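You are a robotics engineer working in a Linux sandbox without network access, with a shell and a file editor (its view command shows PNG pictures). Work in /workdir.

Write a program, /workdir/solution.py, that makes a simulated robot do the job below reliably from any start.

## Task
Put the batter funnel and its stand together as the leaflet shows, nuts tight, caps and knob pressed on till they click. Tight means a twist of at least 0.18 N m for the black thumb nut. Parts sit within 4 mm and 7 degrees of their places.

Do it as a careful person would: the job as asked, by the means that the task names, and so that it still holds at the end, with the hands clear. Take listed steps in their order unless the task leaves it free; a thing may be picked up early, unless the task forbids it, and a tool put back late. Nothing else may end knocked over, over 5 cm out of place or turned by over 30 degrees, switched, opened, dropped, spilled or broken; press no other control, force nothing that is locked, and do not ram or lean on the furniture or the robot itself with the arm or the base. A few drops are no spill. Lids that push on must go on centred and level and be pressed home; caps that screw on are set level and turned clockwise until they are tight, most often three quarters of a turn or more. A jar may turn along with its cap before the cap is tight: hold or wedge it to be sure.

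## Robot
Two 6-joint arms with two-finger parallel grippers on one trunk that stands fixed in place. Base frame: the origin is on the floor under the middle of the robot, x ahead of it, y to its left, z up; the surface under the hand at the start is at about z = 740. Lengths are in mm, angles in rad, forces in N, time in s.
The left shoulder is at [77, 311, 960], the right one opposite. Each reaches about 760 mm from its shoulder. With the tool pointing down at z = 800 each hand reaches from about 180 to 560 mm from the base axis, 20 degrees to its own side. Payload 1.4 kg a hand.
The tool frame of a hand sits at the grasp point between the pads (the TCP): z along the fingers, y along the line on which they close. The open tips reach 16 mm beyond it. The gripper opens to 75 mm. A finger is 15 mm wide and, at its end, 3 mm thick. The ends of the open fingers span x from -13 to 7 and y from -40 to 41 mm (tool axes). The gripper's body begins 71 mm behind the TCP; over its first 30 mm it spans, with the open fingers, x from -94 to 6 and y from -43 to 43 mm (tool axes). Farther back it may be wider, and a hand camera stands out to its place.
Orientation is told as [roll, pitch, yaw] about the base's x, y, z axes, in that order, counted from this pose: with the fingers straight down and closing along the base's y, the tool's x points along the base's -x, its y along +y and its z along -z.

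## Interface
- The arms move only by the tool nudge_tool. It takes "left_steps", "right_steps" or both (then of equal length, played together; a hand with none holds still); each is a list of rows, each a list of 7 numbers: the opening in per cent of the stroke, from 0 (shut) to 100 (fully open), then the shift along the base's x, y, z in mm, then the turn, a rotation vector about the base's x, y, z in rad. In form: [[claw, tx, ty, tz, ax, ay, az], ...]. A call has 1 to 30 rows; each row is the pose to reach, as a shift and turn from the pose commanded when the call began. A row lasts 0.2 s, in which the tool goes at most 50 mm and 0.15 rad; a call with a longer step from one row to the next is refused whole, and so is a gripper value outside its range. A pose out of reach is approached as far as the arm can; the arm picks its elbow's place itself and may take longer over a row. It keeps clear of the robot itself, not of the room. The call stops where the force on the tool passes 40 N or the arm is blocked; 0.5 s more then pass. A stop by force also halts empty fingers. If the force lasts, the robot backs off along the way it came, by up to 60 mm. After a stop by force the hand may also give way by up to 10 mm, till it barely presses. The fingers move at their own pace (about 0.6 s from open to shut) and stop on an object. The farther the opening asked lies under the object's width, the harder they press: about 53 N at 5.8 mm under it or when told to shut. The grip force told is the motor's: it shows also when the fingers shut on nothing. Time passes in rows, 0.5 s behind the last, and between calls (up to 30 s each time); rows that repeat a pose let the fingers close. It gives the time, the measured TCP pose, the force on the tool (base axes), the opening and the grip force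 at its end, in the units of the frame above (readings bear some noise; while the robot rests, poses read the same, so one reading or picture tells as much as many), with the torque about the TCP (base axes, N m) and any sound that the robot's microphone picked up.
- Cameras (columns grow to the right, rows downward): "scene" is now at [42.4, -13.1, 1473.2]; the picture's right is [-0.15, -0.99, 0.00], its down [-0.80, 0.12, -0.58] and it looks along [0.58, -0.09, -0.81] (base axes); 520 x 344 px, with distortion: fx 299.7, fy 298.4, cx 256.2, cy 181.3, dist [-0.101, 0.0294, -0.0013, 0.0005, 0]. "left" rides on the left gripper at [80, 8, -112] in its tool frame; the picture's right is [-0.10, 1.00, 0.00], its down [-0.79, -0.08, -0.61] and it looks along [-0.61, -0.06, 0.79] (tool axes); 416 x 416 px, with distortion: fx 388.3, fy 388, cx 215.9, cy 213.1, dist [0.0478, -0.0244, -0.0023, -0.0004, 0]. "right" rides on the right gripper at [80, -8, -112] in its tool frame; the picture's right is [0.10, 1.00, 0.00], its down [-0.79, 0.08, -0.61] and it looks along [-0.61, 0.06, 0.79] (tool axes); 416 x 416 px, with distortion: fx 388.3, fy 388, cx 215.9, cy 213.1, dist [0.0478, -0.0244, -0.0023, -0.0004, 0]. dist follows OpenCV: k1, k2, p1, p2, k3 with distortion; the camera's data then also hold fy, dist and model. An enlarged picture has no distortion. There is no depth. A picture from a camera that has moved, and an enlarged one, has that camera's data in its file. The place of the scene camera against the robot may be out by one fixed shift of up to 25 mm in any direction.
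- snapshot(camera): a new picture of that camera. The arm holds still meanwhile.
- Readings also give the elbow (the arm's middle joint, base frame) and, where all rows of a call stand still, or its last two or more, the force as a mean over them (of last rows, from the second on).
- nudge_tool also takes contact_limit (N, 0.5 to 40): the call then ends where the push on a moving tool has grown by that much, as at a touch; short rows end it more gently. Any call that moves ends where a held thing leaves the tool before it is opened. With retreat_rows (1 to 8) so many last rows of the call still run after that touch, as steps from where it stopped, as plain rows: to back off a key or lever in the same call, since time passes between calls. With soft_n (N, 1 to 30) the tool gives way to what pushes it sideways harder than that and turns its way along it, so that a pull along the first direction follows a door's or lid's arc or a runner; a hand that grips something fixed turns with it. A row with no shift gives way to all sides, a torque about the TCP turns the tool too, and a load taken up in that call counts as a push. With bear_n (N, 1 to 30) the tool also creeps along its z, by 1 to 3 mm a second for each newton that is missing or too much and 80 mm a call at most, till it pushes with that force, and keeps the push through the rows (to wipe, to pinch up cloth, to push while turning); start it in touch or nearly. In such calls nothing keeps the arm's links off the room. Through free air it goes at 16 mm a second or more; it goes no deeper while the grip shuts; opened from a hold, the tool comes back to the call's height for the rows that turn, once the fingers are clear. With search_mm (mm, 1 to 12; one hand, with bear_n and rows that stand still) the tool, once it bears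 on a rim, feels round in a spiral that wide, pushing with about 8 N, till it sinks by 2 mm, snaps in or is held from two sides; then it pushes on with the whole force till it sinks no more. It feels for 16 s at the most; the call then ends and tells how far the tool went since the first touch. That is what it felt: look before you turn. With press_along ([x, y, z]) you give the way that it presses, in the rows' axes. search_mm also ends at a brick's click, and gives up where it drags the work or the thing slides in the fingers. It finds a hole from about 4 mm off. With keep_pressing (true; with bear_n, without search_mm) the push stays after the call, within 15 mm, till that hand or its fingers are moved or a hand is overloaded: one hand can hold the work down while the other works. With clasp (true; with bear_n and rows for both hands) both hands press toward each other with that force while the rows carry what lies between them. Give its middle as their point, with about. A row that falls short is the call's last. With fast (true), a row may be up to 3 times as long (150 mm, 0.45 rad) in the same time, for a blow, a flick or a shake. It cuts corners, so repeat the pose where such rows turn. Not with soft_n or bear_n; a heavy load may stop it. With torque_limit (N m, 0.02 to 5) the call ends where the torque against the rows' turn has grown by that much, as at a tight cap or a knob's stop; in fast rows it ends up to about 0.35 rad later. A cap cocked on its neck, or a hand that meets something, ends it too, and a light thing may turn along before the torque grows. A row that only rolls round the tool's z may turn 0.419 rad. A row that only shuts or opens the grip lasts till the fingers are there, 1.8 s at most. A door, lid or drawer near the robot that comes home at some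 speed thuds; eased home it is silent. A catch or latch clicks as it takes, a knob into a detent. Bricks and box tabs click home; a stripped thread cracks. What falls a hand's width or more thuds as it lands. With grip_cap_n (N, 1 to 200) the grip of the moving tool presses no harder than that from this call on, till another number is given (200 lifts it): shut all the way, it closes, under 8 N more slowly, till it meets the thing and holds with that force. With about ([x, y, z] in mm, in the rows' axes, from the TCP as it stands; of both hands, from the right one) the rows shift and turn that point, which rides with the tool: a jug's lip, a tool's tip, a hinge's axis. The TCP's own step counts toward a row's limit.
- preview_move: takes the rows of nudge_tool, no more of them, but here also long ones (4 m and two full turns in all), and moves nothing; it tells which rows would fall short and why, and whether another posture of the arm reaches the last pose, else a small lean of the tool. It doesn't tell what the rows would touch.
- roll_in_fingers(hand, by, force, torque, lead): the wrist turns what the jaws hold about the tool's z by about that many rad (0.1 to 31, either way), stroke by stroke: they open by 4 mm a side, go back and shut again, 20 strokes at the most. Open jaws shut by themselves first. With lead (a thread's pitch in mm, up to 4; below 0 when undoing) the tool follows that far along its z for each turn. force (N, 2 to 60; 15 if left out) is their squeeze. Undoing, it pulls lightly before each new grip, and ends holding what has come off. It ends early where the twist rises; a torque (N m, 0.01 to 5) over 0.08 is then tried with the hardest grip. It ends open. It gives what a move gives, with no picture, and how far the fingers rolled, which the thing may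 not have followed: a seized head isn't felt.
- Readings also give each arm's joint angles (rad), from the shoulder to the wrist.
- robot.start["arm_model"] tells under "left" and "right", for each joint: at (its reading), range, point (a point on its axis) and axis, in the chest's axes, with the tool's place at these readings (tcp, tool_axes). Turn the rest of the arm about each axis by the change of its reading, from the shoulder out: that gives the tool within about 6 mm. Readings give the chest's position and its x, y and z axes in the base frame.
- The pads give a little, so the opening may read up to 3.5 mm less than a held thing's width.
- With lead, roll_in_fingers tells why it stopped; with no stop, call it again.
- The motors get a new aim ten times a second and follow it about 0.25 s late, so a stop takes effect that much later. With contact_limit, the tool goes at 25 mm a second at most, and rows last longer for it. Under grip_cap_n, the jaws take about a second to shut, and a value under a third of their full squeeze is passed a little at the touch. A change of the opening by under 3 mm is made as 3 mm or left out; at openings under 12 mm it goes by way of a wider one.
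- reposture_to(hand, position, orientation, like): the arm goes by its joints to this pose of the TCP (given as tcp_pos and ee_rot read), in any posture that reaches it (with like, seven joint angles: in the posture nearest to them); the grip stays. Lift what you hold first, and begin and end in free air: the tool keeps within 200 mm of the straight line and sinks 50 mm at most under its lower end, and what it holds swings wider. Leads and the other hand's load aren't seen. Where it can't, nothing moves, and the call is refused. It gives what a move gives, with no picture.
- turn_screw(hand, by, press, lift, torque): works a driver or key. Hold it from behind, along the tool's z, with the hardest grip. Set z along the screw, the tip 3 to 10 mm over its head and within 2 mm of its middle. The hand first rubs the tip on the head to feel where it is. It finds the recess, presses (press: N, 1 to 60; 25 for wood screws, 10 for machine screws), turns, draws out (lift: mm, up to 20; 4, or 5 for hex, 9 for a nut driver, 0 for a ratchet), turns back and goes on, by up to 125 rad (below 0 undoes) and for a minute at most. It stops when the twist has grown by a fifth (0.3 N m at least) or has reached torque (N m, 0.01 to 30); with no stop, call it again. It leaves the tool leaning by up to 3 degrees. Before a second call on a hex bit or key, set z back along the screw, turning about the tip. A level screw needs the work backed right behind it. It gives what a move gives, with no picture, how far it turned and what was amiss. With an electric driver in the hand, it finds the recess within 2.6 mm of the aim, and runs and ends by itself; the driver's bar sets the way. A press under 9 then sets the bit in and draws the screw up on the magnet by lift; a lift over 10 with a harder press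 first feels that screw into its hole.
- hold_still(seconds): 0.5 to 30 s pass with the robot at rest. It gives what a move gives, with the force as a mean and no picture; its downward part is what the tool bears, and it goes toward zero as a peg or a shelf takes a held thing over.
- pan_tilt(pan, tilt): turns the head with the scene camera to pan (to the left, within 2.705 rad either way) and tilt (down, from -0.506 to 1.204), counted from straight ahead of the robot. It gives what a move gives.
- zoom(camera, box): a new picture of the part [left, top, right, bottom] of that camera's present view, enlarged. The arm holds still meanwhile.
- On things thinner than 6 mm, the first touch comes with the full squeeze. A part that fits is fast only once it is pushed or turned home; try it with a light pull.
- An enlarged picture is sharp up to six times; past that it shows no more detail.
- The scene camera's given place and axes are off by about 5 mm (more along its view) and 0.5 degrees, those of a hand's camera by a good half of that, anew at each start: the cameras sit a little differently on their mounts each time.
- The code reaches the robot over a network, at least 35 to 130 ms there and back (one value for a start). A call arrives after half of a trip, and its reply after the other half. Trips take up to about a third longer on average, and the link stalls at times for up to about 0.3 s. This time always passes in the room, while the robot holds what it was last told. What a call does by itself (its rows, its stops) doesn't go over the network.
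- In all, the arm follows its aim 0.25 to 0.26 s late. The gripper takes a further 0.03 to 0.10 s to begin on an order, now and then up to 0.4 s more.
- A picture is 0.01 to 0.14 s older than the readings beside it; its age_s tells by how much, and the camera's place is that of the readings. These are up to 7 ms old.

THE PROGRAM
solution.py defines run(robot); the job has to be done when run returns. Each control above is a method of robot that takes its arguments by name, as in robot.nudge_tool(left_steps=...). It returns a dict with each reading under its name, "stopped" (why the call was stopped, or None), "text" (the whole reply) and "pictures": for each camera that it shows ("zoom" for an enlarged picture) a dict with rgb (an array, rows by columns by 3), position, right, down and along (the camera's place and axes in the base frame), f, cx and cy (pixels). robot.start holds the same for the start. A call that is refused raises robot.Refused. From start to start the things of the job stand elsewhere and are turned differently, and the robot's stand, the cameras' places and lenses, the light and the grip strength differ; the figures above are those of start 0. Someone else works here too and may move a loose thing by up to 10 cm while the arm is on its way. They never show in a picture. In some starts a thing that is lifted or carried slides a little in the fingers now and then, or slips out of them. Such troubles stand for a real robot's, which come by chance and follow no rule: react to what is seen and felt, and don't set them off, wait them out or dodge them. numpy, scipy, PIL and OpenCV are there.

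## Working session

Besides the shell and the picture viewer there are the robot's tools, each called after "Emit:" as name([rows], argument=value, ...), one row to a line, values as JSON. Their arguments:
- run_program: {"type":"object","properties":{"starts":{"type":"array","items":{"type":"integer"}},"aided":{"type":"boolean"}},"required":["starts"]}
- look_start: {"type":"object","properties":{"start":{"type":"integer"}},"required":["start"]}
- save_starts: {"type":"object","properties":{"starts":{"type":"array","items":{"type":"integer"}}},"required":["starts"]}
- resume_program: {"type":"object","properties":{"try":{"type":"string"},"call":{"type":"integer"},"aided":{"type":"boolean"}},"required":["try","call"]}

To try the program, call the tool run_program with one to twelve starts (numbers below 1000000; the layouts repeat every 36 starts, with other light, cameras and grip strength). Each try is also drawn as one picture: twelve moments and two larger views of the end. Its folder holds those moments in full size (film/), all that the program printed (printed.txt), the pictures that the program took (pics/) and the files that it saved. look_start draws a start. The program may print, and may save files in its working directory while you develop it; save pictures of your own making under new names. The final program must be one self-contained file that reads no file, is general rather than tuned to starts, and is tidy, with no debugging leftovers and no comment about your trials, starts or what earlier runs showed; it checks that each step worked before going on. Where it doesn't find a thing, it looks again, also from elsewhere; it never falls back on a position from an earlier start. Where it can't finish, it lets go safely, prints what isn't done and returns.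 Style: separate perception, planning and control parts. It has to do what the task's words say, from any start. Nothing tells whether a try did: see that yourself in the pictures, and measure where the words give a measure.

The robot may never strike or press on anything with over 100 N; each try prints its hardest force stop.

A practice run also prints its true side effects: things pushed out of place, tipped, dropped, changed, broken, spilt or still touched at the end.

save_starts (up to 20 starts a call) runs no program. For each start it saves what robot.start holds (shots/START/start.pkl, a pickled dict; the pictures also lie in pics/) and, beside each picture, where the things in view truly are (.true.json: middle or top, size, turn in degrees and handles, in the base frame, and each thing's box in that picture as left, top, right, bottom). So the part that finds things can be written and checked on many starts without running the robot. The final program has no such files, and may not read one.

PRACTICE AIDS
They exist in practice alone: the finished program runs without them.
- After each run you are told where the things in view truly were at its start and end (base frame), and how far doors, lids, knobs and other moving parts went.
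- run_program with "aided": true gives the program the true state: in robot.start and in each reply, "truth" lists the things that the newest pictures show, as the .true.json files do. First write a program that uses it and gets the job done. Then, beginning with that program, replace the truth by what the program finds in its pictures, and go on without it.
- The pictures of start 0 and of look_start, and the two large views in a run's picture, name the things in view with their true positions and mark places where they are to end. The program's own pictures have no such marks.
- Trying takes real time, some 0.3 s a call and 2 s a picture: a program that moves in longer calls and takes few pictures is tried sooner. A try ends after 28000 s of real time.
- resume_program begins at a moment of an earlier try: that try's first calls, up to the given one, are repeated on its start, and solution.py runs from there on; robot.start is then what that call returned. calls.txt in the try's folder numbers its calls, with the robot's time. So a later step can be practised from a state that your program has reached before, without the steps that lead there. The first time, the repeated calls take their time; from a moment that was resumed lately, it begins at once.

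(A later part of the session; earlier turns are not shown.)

```bash
cd /workdir && cat src/i_control.py
```

```text
# ======================================================================================
# Control: the robot, its hands and cameras
# ======================================================================================

ARM_FOOT = {"left": np.array([60.0, 300.0, 0.0]), "right": np.array([60.0, -300.0, 0.0])}
JOINT_FRICTION = np.array([5.0, 16.0, 10.0, 8.5, 6.0, 7.5]) / 1000
JOINT_STIFFNESS = np.array([80.0, 80.0, 80.0, 10.0, 10.0, 10.0])


class Trouble(Exception):
    """A move or a step went otherwise than planned."""


def camera_pose(data):
    U, _, V = np.linalg.svd(np.array([data["right"], data["down"], data["along"]]).T)
    return pose(U @ V, data["position"])


def eased(length, top=46.0):
    """The shares of a way that rows reach which start and end slowly."""
    for count in itertools.count(1):
        k = np.arange(count)
        steps = np.minimum(np.minimum(14 + 16 * k, 7 + 13 * k[::-1]), top)
        if steps.sum() >= length:
            return np.cumsum(steps) / steps.sum()


class Hand:
    """One arm with its gripper and camera. Its moves are told as true poses of the tool in the world.

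    The joints are springs with friction: each one trails its aim by its friction, on the side it came from.
    The span is the opening with which the fingers take their present load and let it go.
    """

    def __init__(self, rig, side):
        self.rig, self.side = rig, side
        self.foot = ARM_FOOT[side] + rig.reply["chest position"]
        self.tool = ArmErrors(rig.belief, rig.base, self.foot, self.joints_read())
        self.lens = rig.reply["pictures"][side]
        self.cast = colour_cast(self.lens["rgb"])
        self.mounts = [inverse(self.pose_read()) @ camera_pose(self.lens)]
        self.camera = Frame(rig.belief, self.mounts[0], spread(3.0, 0.005), self.tool)
        self.aim = self.tool.q
        self.friction = JOINT_FRICTION
        self.opening = self.span = FULL_OPENING
        self.load = None
        self.limbs = [Solid(shape) for shape in LIMBS]

    def pose_read(self):
        reply = self.rig.reply
        return pose(Rotation.from_euler("xyz", reply[self.side + "_ee_rot"]).as_matrix() @ FINGERS_DOWN,
                    reply[self.side + "_tcp_pos"])

    def joints_read(self):
        return solve_joints(moved(self.pose_read(), -self.foot), clip=True)

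    @property
    def T(self):
        return self.tool.T

    @property
    def width(self):
        return self.rig.reply[self.side + "_grip_width"]

    @property
    def shape(self):
        return hand_shape(round(self.width))

    @property
    def torque(self):
        return self.rig.reply[self.side + "_ft_torque"]

    def grips(self, width):
        """Whether the fingers have stopped on something about this wide."""
        return max(width - 5, 1.2) < self.width < width + 5

    def solids(self):
        """The hand and the arm's links as they hide things from the cameras."""
        joints = self.tool.rough_chain(self.tool.q)[1][1:5]
        for limb, start, end in zip(self.limbs, joints, joints[1:]):
            limb.at = pose(swing(EZ, end - start), start)
        return [self, *self.limbs]

    def balls(self):
        """Balls that cover the hand and what it holds."""
        balls = hand_balls(round(self.width))
        if self.load is None:
            return balls
        skin = apply(self.load.value, self.load.shape.skin[::len(self.load.shape.skin) // 180 + 1])
        return np.vstack([balls, np.c_[skin, np.ones(len(skin))]])

    def view(self):
        return Lens(self.lens, self.camera)

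    def picture(self, box=None):
        data = self.rig.photograph(self.side, box)
        seen = camera_pose(data)
        if len(self.mounts) < 12:
            self.mounts.append(inverse(self.pose_read()) @ seen)
        mount = pose(Rotation.from_matrix([m[:3, :3] for m in self.mounts]).mean().as_matrix(),
                     np.mean(self.mounts, 0)[:3, 3])
        self.tool.read(solve_joints(moved(seen @ inverse(mount), -self.foot), clip=True))
        return Picture(data, self.camera)

    def play(self, aims, expected=None, **options):
        """Send the motors through these aims, a row for each, or more where they lie far apart.

        Returns whether they were stopped for the expected reason; any other stop is a trouble.
        """
        rows, last = [], self.aim
        for q in aims:
            if not joint_room(q) > -0.03:
                raise Trouble("a pose is out of reach")
            rows += list(np.linspace(last, q, int(travel(last, q) / 48) + 2)[1:])
            last = q
        for first in range(0, len(rows), 30):
            start, batch = chain(self.aim)[0], np.array(rows[first:first + 30])
            steps = [[self.opening / FULL_OPENING * 100, *(T[:3, 3] - start[:3, 3]),
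                      *rotvec(T[:3, :3] @ start[:3, :3].T)] for T in chain(batch)[0]]
            reply = self.rig.call("nudge_tool", **{self.side + "_steps": np.array(steps).tolist()}, **options)
            self.aim = self.tool.q if reply["stopped"] else batch[-1]
            if reply["stopped"] and expected and expected in reply["stopped"]:
                return True
            if reply["stopped"]:
                raise Trouble(reply["stopped"])
        return False

    def follow(self, path, free=True, **options):
        """Go through these motor angles, leading each joint by its friction. Free moves tell what the lead is."""
        q0, lead = self.tool.q, self.aim - self.tool.q
        aims, way, last, turned_at = [], np.zeros(6), q0, q0
        for q in path:
            going = np.abs(q - last) > 0.0008
            turned_at = np.where(going & (np.sign(q - last) != way), last, turned_at)
            way, last = np.where(going, np.sign(q - last), way), np.where(going, q, last)
            aims.append(np.clip(q + np.where(way != 0, way * self.friction, lead), JOINT_LOW - 0.02, JOINT_HIGH + 0.02))
        stopped = self.play(aims, **options)
        trace('follow', self.side, free, q0, lead, way, path[-1], self.aim, self.tool.q, len(path))  #DEV
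        if free:
            q = self.tool.q
            turned_back = (way * lead < -0.8 * self.friction) & (np.abs(q - q0).max() < 0.15)
            self.friction = np.clip(self.friction - 0.15 * turned_back * way * (q - path[-1]),
                                    0.4 * JOINT_FRICTION, 2 * JOINT_FRICTION)
            self.aim = q + np.where(way * (q - turned_at) > 0.003, way * self.friction,
                                    np.clip(self.aim - q, -self.friction, self.friction))
        return stopped

    def travel_through(self, corners):
        path, last = [], self.tool.q
        for q in corners:
            path += list(last + eased(travel(last, q))[:, None] * (q - last))
            last = q
        self.follow(path)

    def slide(self, poses, step=14.0, free=True):
        """Go in straight lines through these poses."""
        path, last = [], self.T
        for T in poses:
            length = max(np.linalg.norm(T[:3, 3] - last[:3, 3]), 200 * np.linalg.norm(rotvec(T[:3, :3] @ last[:3, :3].T)))
            path += [self.tool.joints_for(between(last, T, share))
                     for share in np.linspace(0, 1, int(length / step) + 2)[1:]]
            last = T
        self.follow(path, free)

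    def offset(self, goal, point):
        """The shift of a point of the tool and the tool's turn that lead to the goal."""
        return np.r_[apply(goal, point) - apply(self.T, point), rotvec(goal[:3, :3] @ self.T[:3, :3].T)]

    def nudge(self, goal, point, weights, free=True):
        """One small step toward the goal, made by those joints that will carry it out most surely."""
        q, lead = self.tool.q, self.aim - self.tool.q
        root = np.kron(np.eye(2), self.tool.root()[:3, :3])
        J, wanted = weights[:, None] * (root @ jacobian(q, point)), weights * self.offset(goal, point)
        best = (np.inf, None)
        for used in itertools.product((0, 1), repeat=6):
            step = np.linalg.solve((J * used).T @ (J * used) + 25 * np.eye(6), (J * used).T @ wanted)
            doubt = (0.0007 + 0.13 * np.abs(np.sign(step) * self.friction - lead)) * used
            cost = ((J @ step - wanted) ** 2).sum() + ((J * doubt) ** 2).sum()
            if cost < best[0]:
                best = (cost, step)
        self.follow([q + best[1]], free)

    def steer(self, goal, point, lever, tolerance, tries=5):
        """Bring a point of the tool to where the goal has it; a turn counts as a shift at the lever's length."""
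        weights = np.array([1, 1, 0.4, lever, lever, lever])
        for _ in range(tries):
            if np.linalg.norm(weights * self.offset(goal, point)) < tolerance:
                break
            self.nudge(goal, point, weights)
        trace('steer', self.side, self.offset(goal, point) * [1, 1, 1, 1e3, 1e3, 1e3], _)  #DEV

    def give_for(self, force, point, q):
        """How far the aims must lie beyond the joint angles q for a point of the tool to press with a force (N)."""
        return jacobian(q, point)[:3].T @ (force @ self.tool.root()[:3, :3] / 1000) / JOINT_STIFFNESS

    def press(self, force, point):
        """Press with a point of the tool, rising to this force and easing off again. The arm may count as blocked."""
        q = self.tool.q
        pressed = np.clip(q + self.give_for(force, point, q), JOINT_LOW, JOINT_HIGH)
        self.play([(q + pressed) / 2, pressed, pressed, pressed, q], expected="blocked")

    def relax(self):
        self.play([self.tool.q])

    def open(self, width):
        self.opening = min(width, FULL_OPENING)
        self.play([self.aim])

    def shut(self, squeeze):
        self.opening = 0.0
        self.play([self.aim], grip_cap_n=squeeze if squeeze < 50 else 200)


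class Rig:
    """The robot: its latest readings, the belief about it, its head and hands."""

    def __init__(self, robot):
        self.robot, self.reply = robot, robot.start
        self.belief = Belief()
        self.base = Frame(self.belief, np.eye(4), np.zeros((6, 6)))
        self.head = Frame(self.belief, np.eye(4), np.zeros((6, 6)), self.base)
        self.lens = robot.start["pictures"]["scene"]
        self.cast = colour_cast(self.lens["rgb"])
        self.clicked = False
        self.hands = [Hand(self, side) for side in ARM_FOOT]

    def other(self, hand):
        return self.hands[hand is self.hands[0]]

    def arms(self):
        return [solid for hand in self.hands for solid in hand.solids()]

    def ask(self, name, **arguments):
        try:
            reply = getattr(self.robot, name)(**arguments)
        except self.robot.Refused as refusal:
            raise Trouble(f"the robot refused: {refusal}") from refusal
        self.clicked |= any(line.startswith("heard") and ("snap" in line or "click" in line)
                            for line in reply["text"].splitlines())
        return reply

    def call(self, name, **arguments):
        self.reply = self.ask(name, **arguments)
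        for hand in self.hands:
            hand.tool.read(hand.joints_read())
        return self.reply

    def photograph(self, camera, box=None):
        if box is None:
            return self.ask("snapshot", camera=camera)["pictures"][camera]
        return self.ask("zoom", camera=camera, box=[int(v) for v in box])["pictures"]["zoom"]

    def turn_head(self, pan, tilt):
        self.call("pan_tilt", pan=float(pan), tilt=float(tilt))
        data = self.photograph("scene")
        self.head.reset(self.base.T @ camera_pose(data), spread(14.0, 0.01), self.base)
        return Picture(data, self.head)

    def view(self):
        return Lens(self.lens, self.head)

    def picture(self, box=None):
        return Picture(self.photograph("scene", box), self.head)
```

```bash
cd /workdir && cat src/j_job.py
```

```text
# ======================================================================================
# Control: getting the bearings and finding the parts
# ======================================================================================

PARKED = {"left": np.array([0.75, 0.0, 1.62, 1.23, 0, 0]), "right": np.array([-0.75, 0.0, 1.62, 1.23, 0, 0])}


class Scout:
    """Moves the arms about by free ways, and takes the cameras to where there is something to learn."""

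    def __init__(self, robot):
        self.rig = Rig(robot)
        self.scene = Scene(self.rig)

    def room(self, hand, wider=0.0, others_way=()):
        """What the hand has to keep clear of, the other arm among it, now and at the poses of its way."""
        other = self.rig.other(hand)
        q = np.array([other.tool.q, *(other.tool.joints_for(T) for T in others_way)])
        centres, radii = arm_balls(other.tool, q[joint_room(q) > -0.5], other.balls())
        return Room(hand.tool, hand.balls() + [0, 0, 0, wider], [*self.scene.obstacles(), self.scene.clutter()],
                    (np.vstack(centres), np.tile(radii, len(centres))))

    def try_to_go(self, hand, q, wider=0.0):
        corners = self.room(hand, wider).route(q)
        if corners is not None:
            hand.travel_through(corners)
        return corners is not None

    def park(self, *hands):
        for hand in (*hands, *hands):
            if np.abs(hand.tool.q - PARKED[hand.side]).max() > 0.1:
                self.try_to_go(hand, PARKED[hand.side])

    def go(self, hand, q, then=(), wider=0.0):
        """Take a free way to these joint angles; the other arm makes room for them and for the poses that follow."""
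        if not joint_room(q) > 0:
            raise Trouble(f"the {hand.side} arm doesn't reach there")
        room, ahead = self.room(hand, wider), np.nan_to_num([q, *(hand.tool.joints_for(T) for T in then)])
        if gaps_between(*arm_balls(hand.tool, ahead, room.balls), *room.other).min() < 35 or not self.try_to_go(hand, q, wider):
            self.park(self.rig.other(hand))
            if not self.try_to_go(hand, q, wider):
                raise Trouble(f"the {hand.side} arm has no free way")

    def prepare(self):
        """Find the board, the parts and the errors of cameras and arms."""
        rig, scene = self.rig, self.scene
        for hand in rig.hands:
            tips = Body(rig.belief, OPEN_FINGERTIPS, np.eye(4), FIXED, hand.tool)
            hand.travel_through([PARKED[hand.side]])
            scene.look(hand, [tips]).accept(0.35)
        if not any(self.find_plate(pan, tilt) for pan, tilt in ((0.0, 1.1), (0.2, 1.0), (-0.2, 1.0), (0.0, 1.2))):
            raise Trouble("the board with the foot plate isn't in sight")
        scene.survey()
        for hand in rig.hands:
            self.calibrate(hand)
        self.explore(KINDS.values())

    def find_plate(self, pan, tilt):
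        rig, scene = self.rig, self.scene
        board = find_board(rig.turn_head(pan, tilt))
        if board is None:
            return False
        rig.base.reset(inverse(board), spread([15, 15, 3], [0.002, 0.002, 0.03]))
        return all(scene.look(rig, [scene.plate, scene.board], points).accept()
                   for points in (None, apply(scene.plate.T, PLATE.corners)))

    def calibrate(self, hand):
        """Learn the arm's errors from views of the plate in varied postures."""
        tools, q = camera_poses(hand.tool, hand.camera.value, self.scene.plate.T[:3, 3], (300, 380, 460), (-0.2, 0.2, 0.6))
        self.park(self.rig.other(hand))
        q = q[(self.room(hand, 25).gaps(q) > 20) & (np.abs(q[:, 5]) < 1.6) & (tools[:, 2, 3] > 880)]
        seen = []
        for _ in range(9):
            if len(q) and len(seen) < 5:
                goal = q[cdist(q, seen).min(1).argmax() if seen else np.abs(q[:, 4:]).sum(1).argmin()]
                if self.try_to_go(hand, goal, 25.0 if len(seen) < 2 else 5.0) and self.scene.look(hand, [self.scene.plate]).accept(0.5):
                    seen.append(goal)
                q = q[np.abs(q - goal).max(1) > 0.2]
        if len(seen) < 3:
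            raise Trouble(f"the {hand.side} camera doesn't find the plate")

    def peer(self, focus):
        """Bring a hand's camera to where it sees the floor round a point. Returns that hand, or None."""
        views = [(worth, hand, q) for hand in self.rig.hands
                 for worth, q in steep_views(hand, self.room(hand), focus, self.scene.obstacles())]
        for _, hand, q in sorted(views, key=lambda view: -view[0])[:3]:
            self.park(self.rig.other(hand))
            hand.opening = FULL_OPENING
            if self.try_to_go(hand, q):
                return hand
        return None

    def explore(self, kinds):
        """While parts of these kinds are missing, look for them with the hands' cameras."""
        scene = self.scene
        hints = [spot for _, kind, spot in sorted(scene.hints, key=lambda hint: -hint[0]) if kind in kinds and scene.missing(kind)]
        sweep = [np.array([x, y, BOARD_Z]) for x in (-190, 190, 0) for y in (-90, 90, 270, 450, -270, -450)]
        seen = []
        for focus in hints[:3] + sweep:
            if any(map(scene.missing, kinds)) and all(np.linalg.norm(focus - other) > 50 for other in seen):
                seen.append(focus)
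                hand = self.peer(focus)
                if hand is not None:
                    scene.scan(hand, [zoom_box(hand.view(), focus, 120)])

    def find(self, kind):
        """The loose parts of a kind. The large parts have to be known too, as they stand in the way."""
        scene = self.scene
        scene.recheck([part for part in scene.known() if part.state == "loose" and (part.kind is kind or part.kind.large)])
        wanted = [k for k in KINDS.values() if k.large or k is kind]
        if any(map(scene.missing, wanted)):
            self.park(*self.rig.hands)
            scene.survey()
            self.explore([k for k in wanted if k.large or not scene.loose(k)])
        if not scene.loose(kind):
            raise Trouble("it is nowhere to be seen")
        return scene.loose(kind)


# ======================================================================================
# Control: taking parts up and setting them down
# ======================================================================================


class Porter(Scout):
    """Takes parts up, if need be by way of stopovers on the board, till a hand holds them as their place needs."""

    def reach(self, hand, part, grips, T, lift=30.0, extra=0.0, caution=1.0):
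        return Reach(hand.tool, part.kind, grips, T, lift, self.scene.floors, self.scene.obstacles(part), extra, caution)

    def ways(self, parts, place, grips, with_stopovers):
        """For each part: the cost of the best way to the place, its first move and whether that move ends there."""
        awkward = np.where((grips.pitch > -0.4) & (grips.pitch < 1.7), 1.5 * np.abs(grips.pitch - place.pitch), np.inf)

        def stop(part, T, leeway=0.0, **options):
            return Stop([self.reach(hand, part, grips, T, **options) for hand in self.rig.hands], T, leeway)

        goal = stop(parts[0], self.scene.target(place), lift=place.clear, extra=awkward)
        stopovers = [stop(parts[0], *rest) for rest in resting_places(self.scene, parts[0])] if with_stopovers else []
        for part in parts:
            cost, hand, tool, first = cheapest_way(stop(part, part.T, extra=2.0 * part.failed_grips(grips)), stopovers, goal, grips.row)
            if hand is not None:
                yield cost, part, self.rig.hands[hand], tool, None if first is goal else first

    def plan(self, parts, place):
        """The part to take, the hand and the tool's pose for it, and the stopover if it can't go straight home."""
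        for with_stopovers, spare in itertools.product((False, True), SPARE_OPENINGS):
            grips = grips_for(parts[0].kind, spare)
            for cost, part, hand, tool, stopover in sorted(self.ways(parts, place, grips, with_stopovers), key=lambda way: way[0]):
                trace('plan', part.kind.name, hand.side, cost, np.degrees(np.arccos(-tool[2, 2])).round(), spare, stopover is None)  #DEV
                hand.span = grips.opening
                return part, hand, tool, stopover
        raise Trouble("no hand can bring it to its place")

    def fetch(self, place):
        """Get a part for this place into a hand. Returns that hand."""
        for _ in range(8):
            part, hand, tool, stopover = self.plan(self.find(KINDS[place.kind]), place)
            if self.pick(hand, part, tool):
                if stopover is None:
                    return hand
                self.set_down(hand, [(stopover.T, stopover.leeway)])
        raise Trouble("it can't be taken as its place needs")

    def pick(self, hand, part, tool):
        """Look at the part from close by and take it. Returns False if it lies otherwise than was planned for."""
        kind, planned, grip = part.kind, part.T, inverse(part.T) @ tool
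        hand.opening = hand.span
        self.go(hand, hand.tool.joints_for(way_out(tool)[-1]), [tool])
        if not self.scene.inspect(hand, part):
            raise Trouble("it isn't where it was seen")
        T = kind.aligned(part.T, planned)
        check = self.reach(hand, part, grips_like(grip, hand.span), T, caution=0.3).is_free(0, 0)
        if not check or angle_between(T[:3, 2], planned[:3, 2]) > 0.25 or np.linalg.norm((T @ grip - tool)[:3, 3]) > 15:
            return False
        hand.slide(way_out(T @ grip)[3:0:-1])
        hand.steer(way_out(T @ grip)[1], PAD, 25, 1.2)
        if not self.scene.look(hand, [part], part.corners, 8, part.play([4, 4, 0.5], 0.02)).accept(0.3):
            self.back_off(hand)
            raise Trouble("it has gone from between the fingers")
        tool = kind.aligned(part.T, T) @ grip
        hand.steer(moved(tool, 10 * EZ), PAD, 25, 1.2)
        hand.slide([moved(tool, 2 * EZ)], 5, free=False)
        hand.steer(tool, PAD, 25, 1.0, 2)
        hand.shut(kind.squeeze)
        trace('grip', hand.width, self.rig.reply[hand.side + '_gripper_force'])  #DEV
        hand.load, part.state = part, "held"
        part.hand_over(hand.tool, part.play(1.0, 0.03, about=apply(inverse(part.T) @ tool, PAD)))
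        part.value = moved(part.value, -apply(inverse(hand.T) @ tool, PAD)[1] * EY)
        if not hand.grips(kind.width):
            part.tried.append(grip)
            self.let_go(hand)
            raise Trouble("the fingers missed it")
        hand.slide([moved(hand.T, 32 * EZ)])
        self.check_load(hand)
        return True

    def check_load(self, hand, slack=1.0):
        """Measure how the held part sits in the fingers; it may have slid or turned between the pads."""
        part = hand.load
        part.loosen(part.slip(hand, slack))
        if hand.grips(part.kind.width):
            return self.scene.look(hand, [part], part.corners, 12, part.slip(hand, 4.0)).accept(0.4)
        raise Trouble("it has slipped out of the fingers")

    def set_down(self, hand, rests):
        """Put the held part down in the handiest of these rests, given as (pose, leeway)."""
        part = hand.load
        reaches = [self.reach(hand, part, grips_like(inverse(part.value), hand.span, leeway), T, caution=0.3) for T, leeway in rests]
        for reach in sorted(reaches, key=lambda reach: reach.least.min()):
            tool = reach.best()
            if tool is not None:
                self.go(hand, hand.tool.joints_for(moved(tool, 28 * EZ)), [tool])
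                self.check_load(hand)
                self.lower_to_floor(hand, tool)
                self.let_go(hand)
                rest = part.kind.aligned(reach.part_pose, part.T)
                part.lay(part.kind.centred(rest[:3, :3], apply(reach.part_pose, part.shape.middle)), (3, 3, 1), 0.05)
                return
        raise Trouble("there is no room to set it down")

    def lower_to_floor(self, hand, tool):
        skin = apply(tool @ hand.load.value, hand.load.shape.skin)
        tool = moved(tool, (self.scene.floor_at(skin) - skin[:, 2]).max() * EZ)
        hand.slide([moved(tool, 7 * EZ)])
        hand.steer(moved(tool, 4 * EZ), PAD, 25, 1.2, 3)
        hand.slide([moved(tool, -1.5 * EZ)], 2.5, free=False)

    def let_go(self, hand, leave=True):
        part = hand.load
        hand.relax()
        part.hand_over(None, FIXED)
        hand.load, part.state = None, "loose"
        hand.open(hand.span + max(hand.width - part.kind.width, 0))
        if leave:
            self.back_off(hand)

    def back_off(self, hand):
        hand.slide([T for T in way_out(hand.T)[2:] if joint_room(hand.tool.joints_for(T)) > 0])


# ======================================================================================
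# Control: fitting the parts
# ======================================================================================

ASIDE = ((0, 0), (0, 0), (1.2, 0), (-0.6, 1), (-0.6, -1), (0, 0), (-1.8, 0), (0.9, 1.6), (0.9, -1.6))


class Fitter(Porter):
    """Brings a held part to its place, and presses or screws it home."""

    def watch(self, hand, part, place, way):
        """The cameras that are to watch: the hand's own, and the other hand's from the side or else the head's."""
        helper = self.rig.other(hand)
        helper.opening = FULL_OPENING
        room, bodies = self.room(helper, others_way=way), [part, self.scene.fitted[place.carrier]]
        for q in side_views(helper, room, hand.camera.T[:3, 3], apply(part.T, place.tip) - 6 * EZ, bodies, self.scene.blockers())[:3]:
            if self.try_to_go(helper, q):
                return [hand, helper]
        self.park(helper)
        return [hand, self.rig]

    def sight(self, eyes, part, place, jolt=None):
        """Measure the part against what it is to meet. Returns whether it was seen."""
        scene, seen = self.scene, False
        mates = [scene.fitted[name] for name in (place.carrier, *place.guides)]
        for eye in eyes:
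            points, margin = part.corners, 14
            if place.lever < 50:
                mouth = apply(scene.target(place), place.tip) + (place.entry - 12) * EZ
                points, margin = [part.T[:3, 3], part.T[:3, 3] + min(part.shape.high[2], 60) * EZ, mouth], part.shape.high[0] + 14
            fit = scene.look(eye, [part, *mates], points, margin, jolt)
            seen |= (fit.score_of(part) > 0.4 or len(fit.hits.get(part, ())) < 12) and fit.accept(0.4) and fit.score_of(part) > 0.4
        return seen

    def sight_load(self, hand, eyes, place, slack):
        part = hand.load
        if not hand.grips(part.kind.width):
            raise Trouble("it has slipped out of the fingers")
        part.loosen(part.slip(hand, slack))
        hand.tool.forget(0.8, 1.5)
        self.scene.sway(place, slack)
        return self.sight(eyes, part, place, part.slip(hand, 4.0))

    def bring(self, hand, place):
        """Hold the part over its place and measure it there. Returns the cameras that watch it."""
        part, scene = hand.load, self.scene
        if np.linalg.norm(scene.error(part, place)[:2]) < 12 and scene.error(part, place)[2] < place.clear:
            hand.slide([moved(hand.T, (place.clear - scene.error(part, place)[2]) * EZ)])
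        grips = grips_like(inverse(part.value), hand.span)
        tool = self.reach(hand, part, grips, scene.target(place), place.clear, caution=0.3).best()
        if tool is None:
            raise Trouble("this grip doesn't reach its place")
        self.go(hand, hand.tool.joints_for(moved(tool, place.clear * EZ)), [tool])
        if part.T[2, 2] < 0:
            part.reset(part.T @ part.kind.symmetries[-1], FIXED, hand.tool)
        eyes = self.watch(hand, part, place, way_out(tool)[::2])
        if not self.sight_load(hand, eyes, place, 1.0):
            raise Trouble("it can't be made out in the fingers")
        return eyes

    def over(self, part, place, height, aside=(0, 0)):
        """The tool's pose that has the held part this high over its place."""
        return moved(self.scene.target(place, part), [*aside, height]) @ inverse(part.value)

    def insert(self, hand, place, eyes):
        """Lower the held part until it is engaged and goes no further."""
        part, depth = hand.load, min(place.entry - place.stop, 6.0)
        for aside in ASIDE:
            hand.slide([self.over(part, place, place.entry + 8)], free=False)
            hand.steer(self.over(part, place, place.entry + 6), apply(part.value, place.tip), place.lever, 1.2, 3)
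            self.sight_load(hand, eyes, place, 0.3)
            hand.steer(self.over(part, place, place.entry + 2.5, aside), apply(part.value, place.tip), place.lever, 0.6)
            hand.slide([self.over(part, place, place.entry - depth - 2, aside)], 2.5, free=False)
            trace('entered', self.scene.error(part, place))  #DEV
            if self.scene.error(part, place)[2] < place.entry - depth / 2:
                for push in (2, 5, 8):
                    hand.slide([self.over(part, place, place.stop - push)], 6, free=False)
                    self.sight_load(hand, eyes, place, 0.4)
                    trace('down', self.scene.error(part, place), self.rig.reply[hand.side + '_wrist_force'])  #DEV
                    if self.rig.clicked or self.scene.error(part, place)[2] < place.stop + 2:
                        return
        hand.slide([self.over(part, place, place.clear)], free=False)
        raise Trouble("it doesn't go in")

    def press_home(self, hand, point, forces):
        """Press down harder and harder till a click is heard."""
        for force in forces:
            if not self.rig.clicked:
                hand.press(-force * EZ, point)
                trace('press', force, self.rig.clicked, self.rig.reply[hand.side + '_wrist_force'])  #DEV

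    def pressing_pose(self, part):
        """The hand, its pose and its point for pressing with shut fingertips on a part's top."""
        top, options = apply(part.T, part.shape.high * EZ), []
        heading, pitch = (a.ravel() for a in np.meshgrid(np.arange(18) * np.pi / 9, np.arange(0.1, 1.1, 0.1)))
        R, tip = tool_axes(heading, pitch), np.array([FINGER_BACK - 1, 0, 16])
        tools = pose(R, top - R @ tip)
        for hand in self.rig.hands:
            q = hand.tool.rough_joints_for(way_out(tools)[[0, -1]])
            room = Room(hand.tool, hand_balls(0), self.scene.obstacles(part))
            options += [(strain(q[:, k], 0.1).mean() + 160 * np.abs(hand.give_for(EZ, tip, q[0, k])).max(), hand, tools[k])
                        for k in np.flatnonzero(joint_room(q).min(0) > 0.1) if room.gaps(q[:, k]).min() > 5]
        if not options:
            raise Trouble("no hand has room to press on it")
        return *min(options, key=lambda option: option[0])[1:], tip

    def click(self, place):
        """If the part hasn't clicked yet, press on it with shut fingertips."""
        if self.rig.clicked:
            return
        part = self.scene.fitted[place.name]
        hand, tool, tip = self.pressing_pose(part)
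        hand.opening, grip = 30.0, pose(p=-part.T[:3, 3]) @ tool
        self.go(hand, hand.tool.joints_for(way_out(tool)[-1]), [tool])
        self.verify(self.watch(hand, part, place, [tool]), part, place, place.stop)
        tool = pose(p=part.T[:3, 3]) @ grip
        hand.shut(50)
        hand.slide([moved(tool, 10 * EZ)])
        hand.steer(moved(tool, 3 * EZ), tip, 25, 1.0)
        hand.slide([moved(tool, -2 * EZ)], 2.5, free=False)
        self.press_home(hand, tip, (24, 33))
        self.back_off(hand)
        if not self.rig.clicked:
            raise Trouble("it doesn't click")

    def turning_grip(self, part):
        """The hand and the grip that can turn a nut farthest in one stroke."""
        grips, options = grips_for(part.kind, SPARE_OPENINGS[0]), []
        for hand in self.rig.hands:
            reach = self.reach(hand, part, grips, pose(p=part.T[:3, 3]), 10.0)
            for grip in np.flatnonzero((grips.pitch > 0.4) & (grips.pitch < 1.1) & (grips.cost < 0.5)):
                options.append((len(reach.arc(grip)) - abs(grips.pitch[grip] - 0.8) - grips.cost[grip], hand, grip))
        worth, hand, grip = max(options, key=lambda option: option[0])
        if worth < 2:
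            raise Trouble("no hand has room to turn it")
        return hand, grip

    def stroke(self, hand, arc, firmly):
        """Grip the nut and turn it along the arc. Returns whether it resisted."""
        hand.slide([moved(arc[0], 3 * EZ)])
        hand.steer(arc[0], PAD, 25, 1.2, 2)
        hand.shut(50 if firmly else 18)
        if not hand.grips(25):
            raise Trouble("the fingers missed it")
        before, count = hand.torque[2], 10 if firmly else 2
        path = [hand.tool.joints_for(moved(between(a, b, k / count), -2 * EZ))
                for a, b in zip(arc, arc[1:]) for k in range(1, count + 1)]
        stopped = hand.follow(path, False, expected="torque", torque_limit=0.38 if firmly else 0.12)
        resisted = stopped or hand.torque[2] - before > 0.26
        trace('stroke', firmly, len(arc), resisted, hand.torque[2] - before)  #DEV
        hand.relax()
        hand.open(hand.span)
        return resisted

    def screw(self, place):
        """Turn a nut that sits on its stud, stroke by stroke, till it has twice withstood a firm twist."""
        part = self.scene.fitted[place.name]
        hand, grip = self.turning_grip(part)
        self.park(self.rig.other(hand))
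        grips, resisted = grips_for(part.kind, SPARE_OPENINGS[0]), 0
        hand.opening = hand.span = grips.opening
        for count in range(70):
            arc = self.reach(hand, part, grips, pose(p=part.T[:3, 3]), 10.0, caution=0.6).arc(grip)
            if len(arc) < 3:
                raise Trouble("the hand has no room to turn it")
            firmly = resisted > 0 or count > 20 and count % 5 == 0
            arc = arc[(len(arc) - 4) // 2:][:4] if firmly and len(arc) > 4 else arc
            if count == 0:
                self.go(hand, hand.tool.joints_for(way_out(arc[0])[2]), arc)
            else:
                here = (arc[:, :3, :3] * hand.T[:3, :3]).sum((1, 2)).argmax()
                hand.slide([moved(T, 3 * EZ) for T in arc[here::-1]], 30)
            self.scene.sway(place, 0.5)
            part.loosen(part.play([0.2, 0.2, 0.5], 0.003))
            self.sight([hand], part, place)
            shift = part.T[:3, 3] - apply(arc[0], PAD)
            resisted = resisted + 1 if self.stroke(hand, moved(arc, shift * [1, 1, 0]), firmly) else 0
            part.value = moved(part.value, -min(len(arc) / 24, max(self.scene.error(part, place)[2], 0)) * EZ)
            trace('nut', count, self.scene.error(part, place))  #DEV
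            if resisted == 3:
                self.back_off(hand)
                return self.verify([hand, self.rig], part, place, 0.5)
        raise Trouble("it doesn't get tight")

    def verify(self, eyes, part, place, height):
        """Check that a part that has been let go sits at its place, at most so high."""
        part.loosen(part.play(1.0, 0.02, about=place.tip))
        self.scene.sway(place, 0.5)
        if not self.sight(eyes, part, place, part.play(5.0, 0.15)):
            raise Trouble("it isn't seen at its place")
        error = self.scene.error(part, place)
        trace('verify', place.name, error)  #DEV
        if np.hypot(*error[:2]) > 3.5 or error[2] > height + 3 or error[3] > 0.12:
            raise Trouble("it doesn't sit right")

    def seat(self, place):
        """Bring a part to its place and let it go there. One that has clicked on is never lifted again."""
        hand = next((hand for hand in self.rig.hands if hand.load), None)
        if hand is None:
            hand, self.rig.clicked = self.fetch(place), False
        part, eyes = hand.load, []
        if not self.rig.clicked:
            eyes = self.bring(hand, place)
            self.insert(hand, place, eyes)
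        if place.finish == "click":
            self.press_home(hand, apply(part.value, part.shape.middle), (16, 24))
        self.let_go(hand)
        part.hand_over(self.scene.fitted[place.carrier], FIXED)
        if not self.rig.clicked:
            self.verify(eyes, part, place, place.stop)
        self.scene.install(part, place)


# ======================================================================================
# The job
# ======================================================================================


class Job(Fitter):
    def __init__(self, robot):
        super().__init__(robot)
        self.done = []

    def recover(self, keep_load):
        """After a trouble: find out what the hands still hold, and get them clear."""
        for hand in self.rig.hands:
            hand.relax()
            if hand.load is not None and not hand.grips(hand.load.kind.width):
                part = hand.load
                self.let_go(hand)
                part.state = "missing"
            elif hand.load is not None and not keep_load:
                self.set_down(hand, resting_places(self.scene, hand.load))

    def persist(self, step, place):
        """Try a step till it works."""
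        for attempt in range(8):
            try:
                if attempt:
                    self.recover(keep_load=attempt % 2 == 1 or self.rig.clicked)
                return step(place)
            except Trouble as trouble:
                print(f"{place.name}: {trouble}")
                trace('TROUBLE', place.name, trouble)  #DEV
        raise Trouble(f"the {place.name} can't be fitted")

    def complete(self, place):
        self.rig.clicked = False
        for step in {"rest": [self.seat], "click": [self.seat, self.click], "screw": [self.seat, self.screw]}[place.finish]:
            self.persist(step, place)
        self.done.append(place)

    def finish(self):
        """Let go safely of what is still held, and take the hands away."""
        for hand in self.rig.hands:
            with suppress(Trouble):
                self.recover(keep_load=False)
            with suppress(Trouble):
                self.park(hand)


def run(robot):
    job = Job(robot)
    try:
        job.prepare()
        for place in PLACES:
            job.complete(place)
    except Trouble as trouble:
        print(f"Stopped: {trouble}. Not done: " + ", ".join(p.name for p in PLACES if p not in job.done))
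    else:
        print("The funnel and its stand are put together.")
    job.finish()
```

```bash
cd /workdir && cat dev/drive.py dev/refit.py dev/t14.py lk.py sol.sh && python3 lk.py 026_start11 290,308,382 400
```

```text
"""dev driver: logging, checkpoints, truth-fed survey"""
import core, pickle, time, os, glob, sys, traceback
from tools import *
STATE=dict(n=0,looks=0,follow=[],job=None,t0=time.time(),truth={})
def log(*a):
    j=STATE['job']; t=j.rig.reply['time_s'] if j else 0
    with open('log.txt','a') as f: print(f"[{STATE['n']} {t:.0f}s]",*a,file=f)
class Wrap:
    def __init__(s,r): s.r=r; s.start=r.start; s.Refused=r.Refused
    def __getattr__(s,name):
        def f(**k):
            rep=getattr(s.r,name)(**k); STATE['n']+=1
            if rep.get('stopped'): log('STOPPED',rep['stopped'])
            odd=[l for l in rep['text'].splitlines() if name not in('zoom','snapshot') and not l.startswith(('time_s','left_','right_','chest','head','left joints','right joints','stops so'))]
            odd=[l for l in odd if 'stopped' not in l]
            if odd: log('TEXT',' | '.join(odd)[:300])
            if 'truth' in rep: STATE['last_truth']=rep['truth']
            return rep
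        return f
def name_of(b): return b.kind.name if hasattr(b,'kind') else [k for k,v in vars(core).items() if v is b.shape][0]
def trace(tag,*a):
    if tag=='follow': STATE['follow'].append(a); return
    if tag=='look':
        pic,bodies,blockers,fit=a; k=STATE['looks']=STATE['looks']+1; os.makedirs('looks',exist_ok=True)
        side=[h.side for h in STATE['job'].rig.hands if h.camera is pic.camera]
        B=pic.camera.belief; saved=B.save(); before=[inverse(pic.camera.T)@b.T for b in bodies]
        if fit.change is not None: B.restore(saved,fit.change)
        pic.T=pic.camera.T; rgb=pic.rgb; pic.rgb=bright(rgb); im=overlay(pic,bodies,blockers,px=7); pic.rgb=rgb
        if side: pickle.dump((dict(freeze(pic),rgb=cv2.imencode('.png',pic.rgb)[1]),[(name_of(b),b.T) for b in bodies],[(name_of(b),b.T) for b in blockers if hasattr(b,'kind') and b not in bodies],[(h.T,round(h.width)) for h in STATE['job'].rig.hands]),open(f'looks/{k:03d}.fit','wb'))
        mv=[np.linalg.norm(apply(inverse(pic.T)@b.T,b.shape.middle)-apply(o,b.shape.middle)) for b,o in zip(bodies,before)]
        B.restore(saved); pic.T=pic.camera.T
        im=np.ascontiguousarray(im[::-1,::-1] if side else im); cv2.putText(im,f"{k} {fit.score:.2f}",(4,20),0,.6,(255,255,0),2); save_img(f'looks/{k:03d}.jpg',im)
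        log(f'look {k}',side[0][0] if side else 'head',f'{fit.score:.2f} s{fit.surprise:.1f}',*[f"{name_of(b)}:{fit.score_of(b):.2f}/{len(fit.hits.get(b,()))}/{m:.1f}" for b,m in zip(bodies,mv)]); return
    if tag=='identify':
        pic,rated,canvas=a; rated=[(g.search,g) for g in rated]; S,best=max(rated,key=lambda p:p[1].merit,default=(None,None)); k=STATE['looks']=STATE['looks']+1; os.makedirs('looks',exist_ok=True)
        side=[h.side for h in STATE['job'].rig.hands if h.camera is pic.camera]; im=bright(pic.rgb); where=(); found=best is not None and best.sure
        tilt=lambda T: round(np.degrees(np.arccos(T[2,2].clip(-1,1))))
        if best is not None and hasattr(best,'fitted'):
            rgb=pic.rgb; pic.rgb=im; im=overlay(pic,[Solid(S.kind.shape,at=best.fitted)],S.scene.blockers(),px=7); pic.rgb=rgb; where=(apply(best.fitted,S.kind.shape.middle),)
        name=S.kind.name if S else '-'
        im=np.ascontiguousarray(im[::-1,::-1] if side else im); cv2.putText(im,f"{k} {name} {'' if found else 'NO'}",(4,20),0,.6,(255,255,0),2); save_img(f'looks/{k:03d}.jpg',im)
        gs=sorted([(s,g) for s,g in rated if hasattr(g,'fitted')],key=lambda p:-p[1].merit)
        STATE.setdefault('rated',[]).append((k,[(s.kind.name,apply(g.fitted,s.kind.shape.middle),tilt(g.fitted),*g.notes,g.sure,g.merit) for s,g in gs]))
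        if side or STATE.get('keep'): pickle.dump((freeze(pic),[(s.kind.name,g.fitted,g.merit) for s,g in gs],STATE.get('last_truth')),open(f'looks/{k:03d}.pkl','wb'))
        rival=[(s,g) for s,g in gs if s is not gs[0][0] or (abs if s.kind.flips else float)(g.fitted[:3,2]@gs[0][1].fitted[:3,2])<.8][:1]
        if gs and S.kind.colour!='steel':
            row=[canvas.tones*(.6+.4*canvas.free[:,None])]
            for s_,g in gs[:1]+rival:
                canvas.compare(s_.kind,g.fitted); layers,used,pred,shown=canvas.last; d=canvas.blurred(canvas.backdrop*~shown[:,None]); d[used]+=pred; row.append(d)
            row=np.hstack([cv2.resize(np.uint8(np.clip(r*1.2,0,255)).reshape(canvas.side,canvas.side,3),(166,166),interpolation=cv2.INTER_CUBIC)[::-1 if side else 1,::-1 if side else 1] for r in (row+[0*row[0]])[:3]])
            cv2.putText(row,f"{k} "+' '.join(f"{s_.kind.name[-3:]}{tilt(g.fitted)}:{g.merit:.0f}" for s_,g in gs[:1]+rival),(4,16),0,.5,(255,0,0),1); save_img(f'looks/{k:03d}r.jpg',row)
        log(f'ident {k}',side[0][0] if side else 'head',name,'OK' if found else 'no',*where,*[f"[{s.kind.name[-3:]} {tilt(g.fitted)} e{g.notes[0]:.2f} c{g.notes[1]:.2f} g{g.notes[2]:.2f} m{g.merit:.4g}]" for s,g in gs[:1]+rival]); return
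    log(tag,*[round(float(v),2) if isinstance(v,(float,np.floating)) else v for v in a])
core.trace=trace
SHARED={id(v):('g',k) for k,v in vars(core).items() if isinstance(v,Shape)}; SHARED.update({id(v):('k',k) for k,v in KINDS.items()}); SHARED.update({id(v):('p',k) for k,v in enumerate(PLACES)})
class P(pickle.Pickler):
    def persistent_id(s,o): return ('r',0) if isinstance(o,Wrap) else SHARED.get(id(o))
def checkpoint(job,tag):
    os.makedirs('ck',exist_ok=True); job.rig.reply={k:v for k,v in job.rig.reply.items() if k!='pictures'}
    with open(f"ck/{STATE['n']:04d}_{tag}.pkl",'wb') as f: P(f).dump((job,STATE['n'],STATE['looks']))
    log('CHECKPOINT',tag,f"real {time.time()-STATE['t0']:.0f} cpu {time.process_time():.0f}")
def load(path,robot):
    class U(pickle.Unpickler):
        def persistent_load(s,i): return robot if i[0]=='r' else {'g':vars(core),'k':KINDS,'p':PLACES}[i[0]][i[1]]
    job,STATE['n'],STATE['looks']=U(open(path,'rb')).load()
    if not hasattr(job,'done'):
        job.done=[p for p in PLACES if p.name in job.scene.fitted]; job.rig.clicked=False
        for h in job.rig.hands: h.limbs=[Solid(s) for s in LIMBS]
    for h in job.rig.hands: h.__dict__.setdefault('span',75.)
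    return job
def drive(robot,resume=None,stop=None,hook=None,skip=()):
    robot=Wrap(robot)
    try:
        if robot.start['time_s']>0: job=STATE['job']=load(glob.glob('/workdir/runs/'+resume)[0],robot)
        else:
            job=STATE['job']=Job(robot); job.prepare(); log('MISSING',[p.kind.name for p in job.scene.parts if p.state=='missing'])
        if hook: return hook(job)
        for k,place in enumerate(PLACES[:stop]):
            if place not in job.done and k not in skip:
                checkpoint(job,str(k)); log('=====',place.name); job.complete(place)
        checkpoint(job,'end'); job.finish(); print('done')
    except Exception:
        log(traceback.format_exc()); print('failed')
from tools import *
import ba2, glob
from ba2 import PB, lathe, show
def fitfile(run,k):
    d,bodies,others,hands=pickle.load(open(glob.glob(f'/workdir/runs/{run}/looks/{k:03d}.fit')[0],'rb'))
    d['rgb']=cv2.imdecode(d['rgb'],1); return thaw(d),bodies,others,hands
def shape_of(n): return KINDS[n].shape if n in KINDS else vars(core)[n]
import core
def refit(groups,models,size=375,cols=4,**o):
    """groups: (run,[ids]); models: name -> (fn,par)"""
    V=[];X=[]
    for run,ids in groups:
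        bs=None
        for k in ids[::-1]:
            pic,bodies,others,hands=fitfile(run,k)
            if bs is None:
                bs=[PB(*models[n],T.copy(),(1.5,.03)) if n in models else PB(lambda p,n=n:shape_of(n),{},T.copy(),(.7,.004)) for n,T in bodies]
            pic.extra=[Fixed(T,hand_shape(w)) for T,w in hands]+[Fixed(T,shape_of(n)) for n,T in others]
            V.append((pic,bs))
    ve=ba2.visible_edges; ba2.visible_edges=lambda pic,b,others,px: ve(pic,b,list(others)+pic.extra,px)
    ba2.ba(V,**{**dict(reaches=(8,6,5,4,3,3,2,2,2),cam_sig=(.5,.002),coarse=False),**o}); ba2.visible_edges=ve
    ims=[]
    for p,bs in V:
        rgb=p.rgb; p.rgb=bright(rgb); a=overlay(p,bs,p.extra,px=9); p.rgb=rgb
        ims.append(cv2.resize(np.ascontiguousarray(a[::-1,::-1]),(size,size),interpolation=cv2.INTER_AREA))
    tile(ims,cols)
from refit import *
R='025_start11'
cap=(lathe("[(0,11),(3.6,11),(3.6,1.3),(4.9,0),(r-c,0),(r,c)]+fillet(r,h,f)+[(0,h)]"),dict(r=9.,h=14.,f=3.,c=.3))
refit([(R,[226]),(R,[228,229]),(R,[230,231]),(R,[234,235]),(R,[243]),(R,[245,246]),(R,[249,250])],{'cap':cap})
import sys,glob,cv2,numpy as np
d=sys.argv[1] if sys.argv[1][0]=='/' else sorted(glob.glob('/workdir/runs/'+sys.argv[1]))[-1]; ids=[]
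for a in sys.argv[2].split(','):
    ids+=list(range(int(a.split('-')[0]),int(a.split('-')[-1])+1))
size=int(sys.argv[3]) if len(sys.argv)>3 else 300; cols=min(len(ids),1500//size)
M=np.zeros((size*((len(ids)+cols-1)//cols),size*cols,3),np.uint8)
    im=cv2.imread(f'{d}/looks/{i:03d}.jpg')
    if im is None: continue
    im=cv2.resize(im,(size,size*im.shape[0]//im.shape[1]),interpolation=cv2.INTER_AREA); M[k//cols*size:k//cols*size+im.shape[0],k%cols*size:k%cols*size+size]=im
cv2.imwrite('/workdir/pics/a.png',M)
#!/bin/bash
# sol.sh 'drive args' [import]
cat > /workdir/solution.py <<F
import sys; sys.path.insert(0,'/workdir/dev')
from drive import *
$2
def run(robot): drive(robot,$1)
F
python3 /workdir/build.py
```

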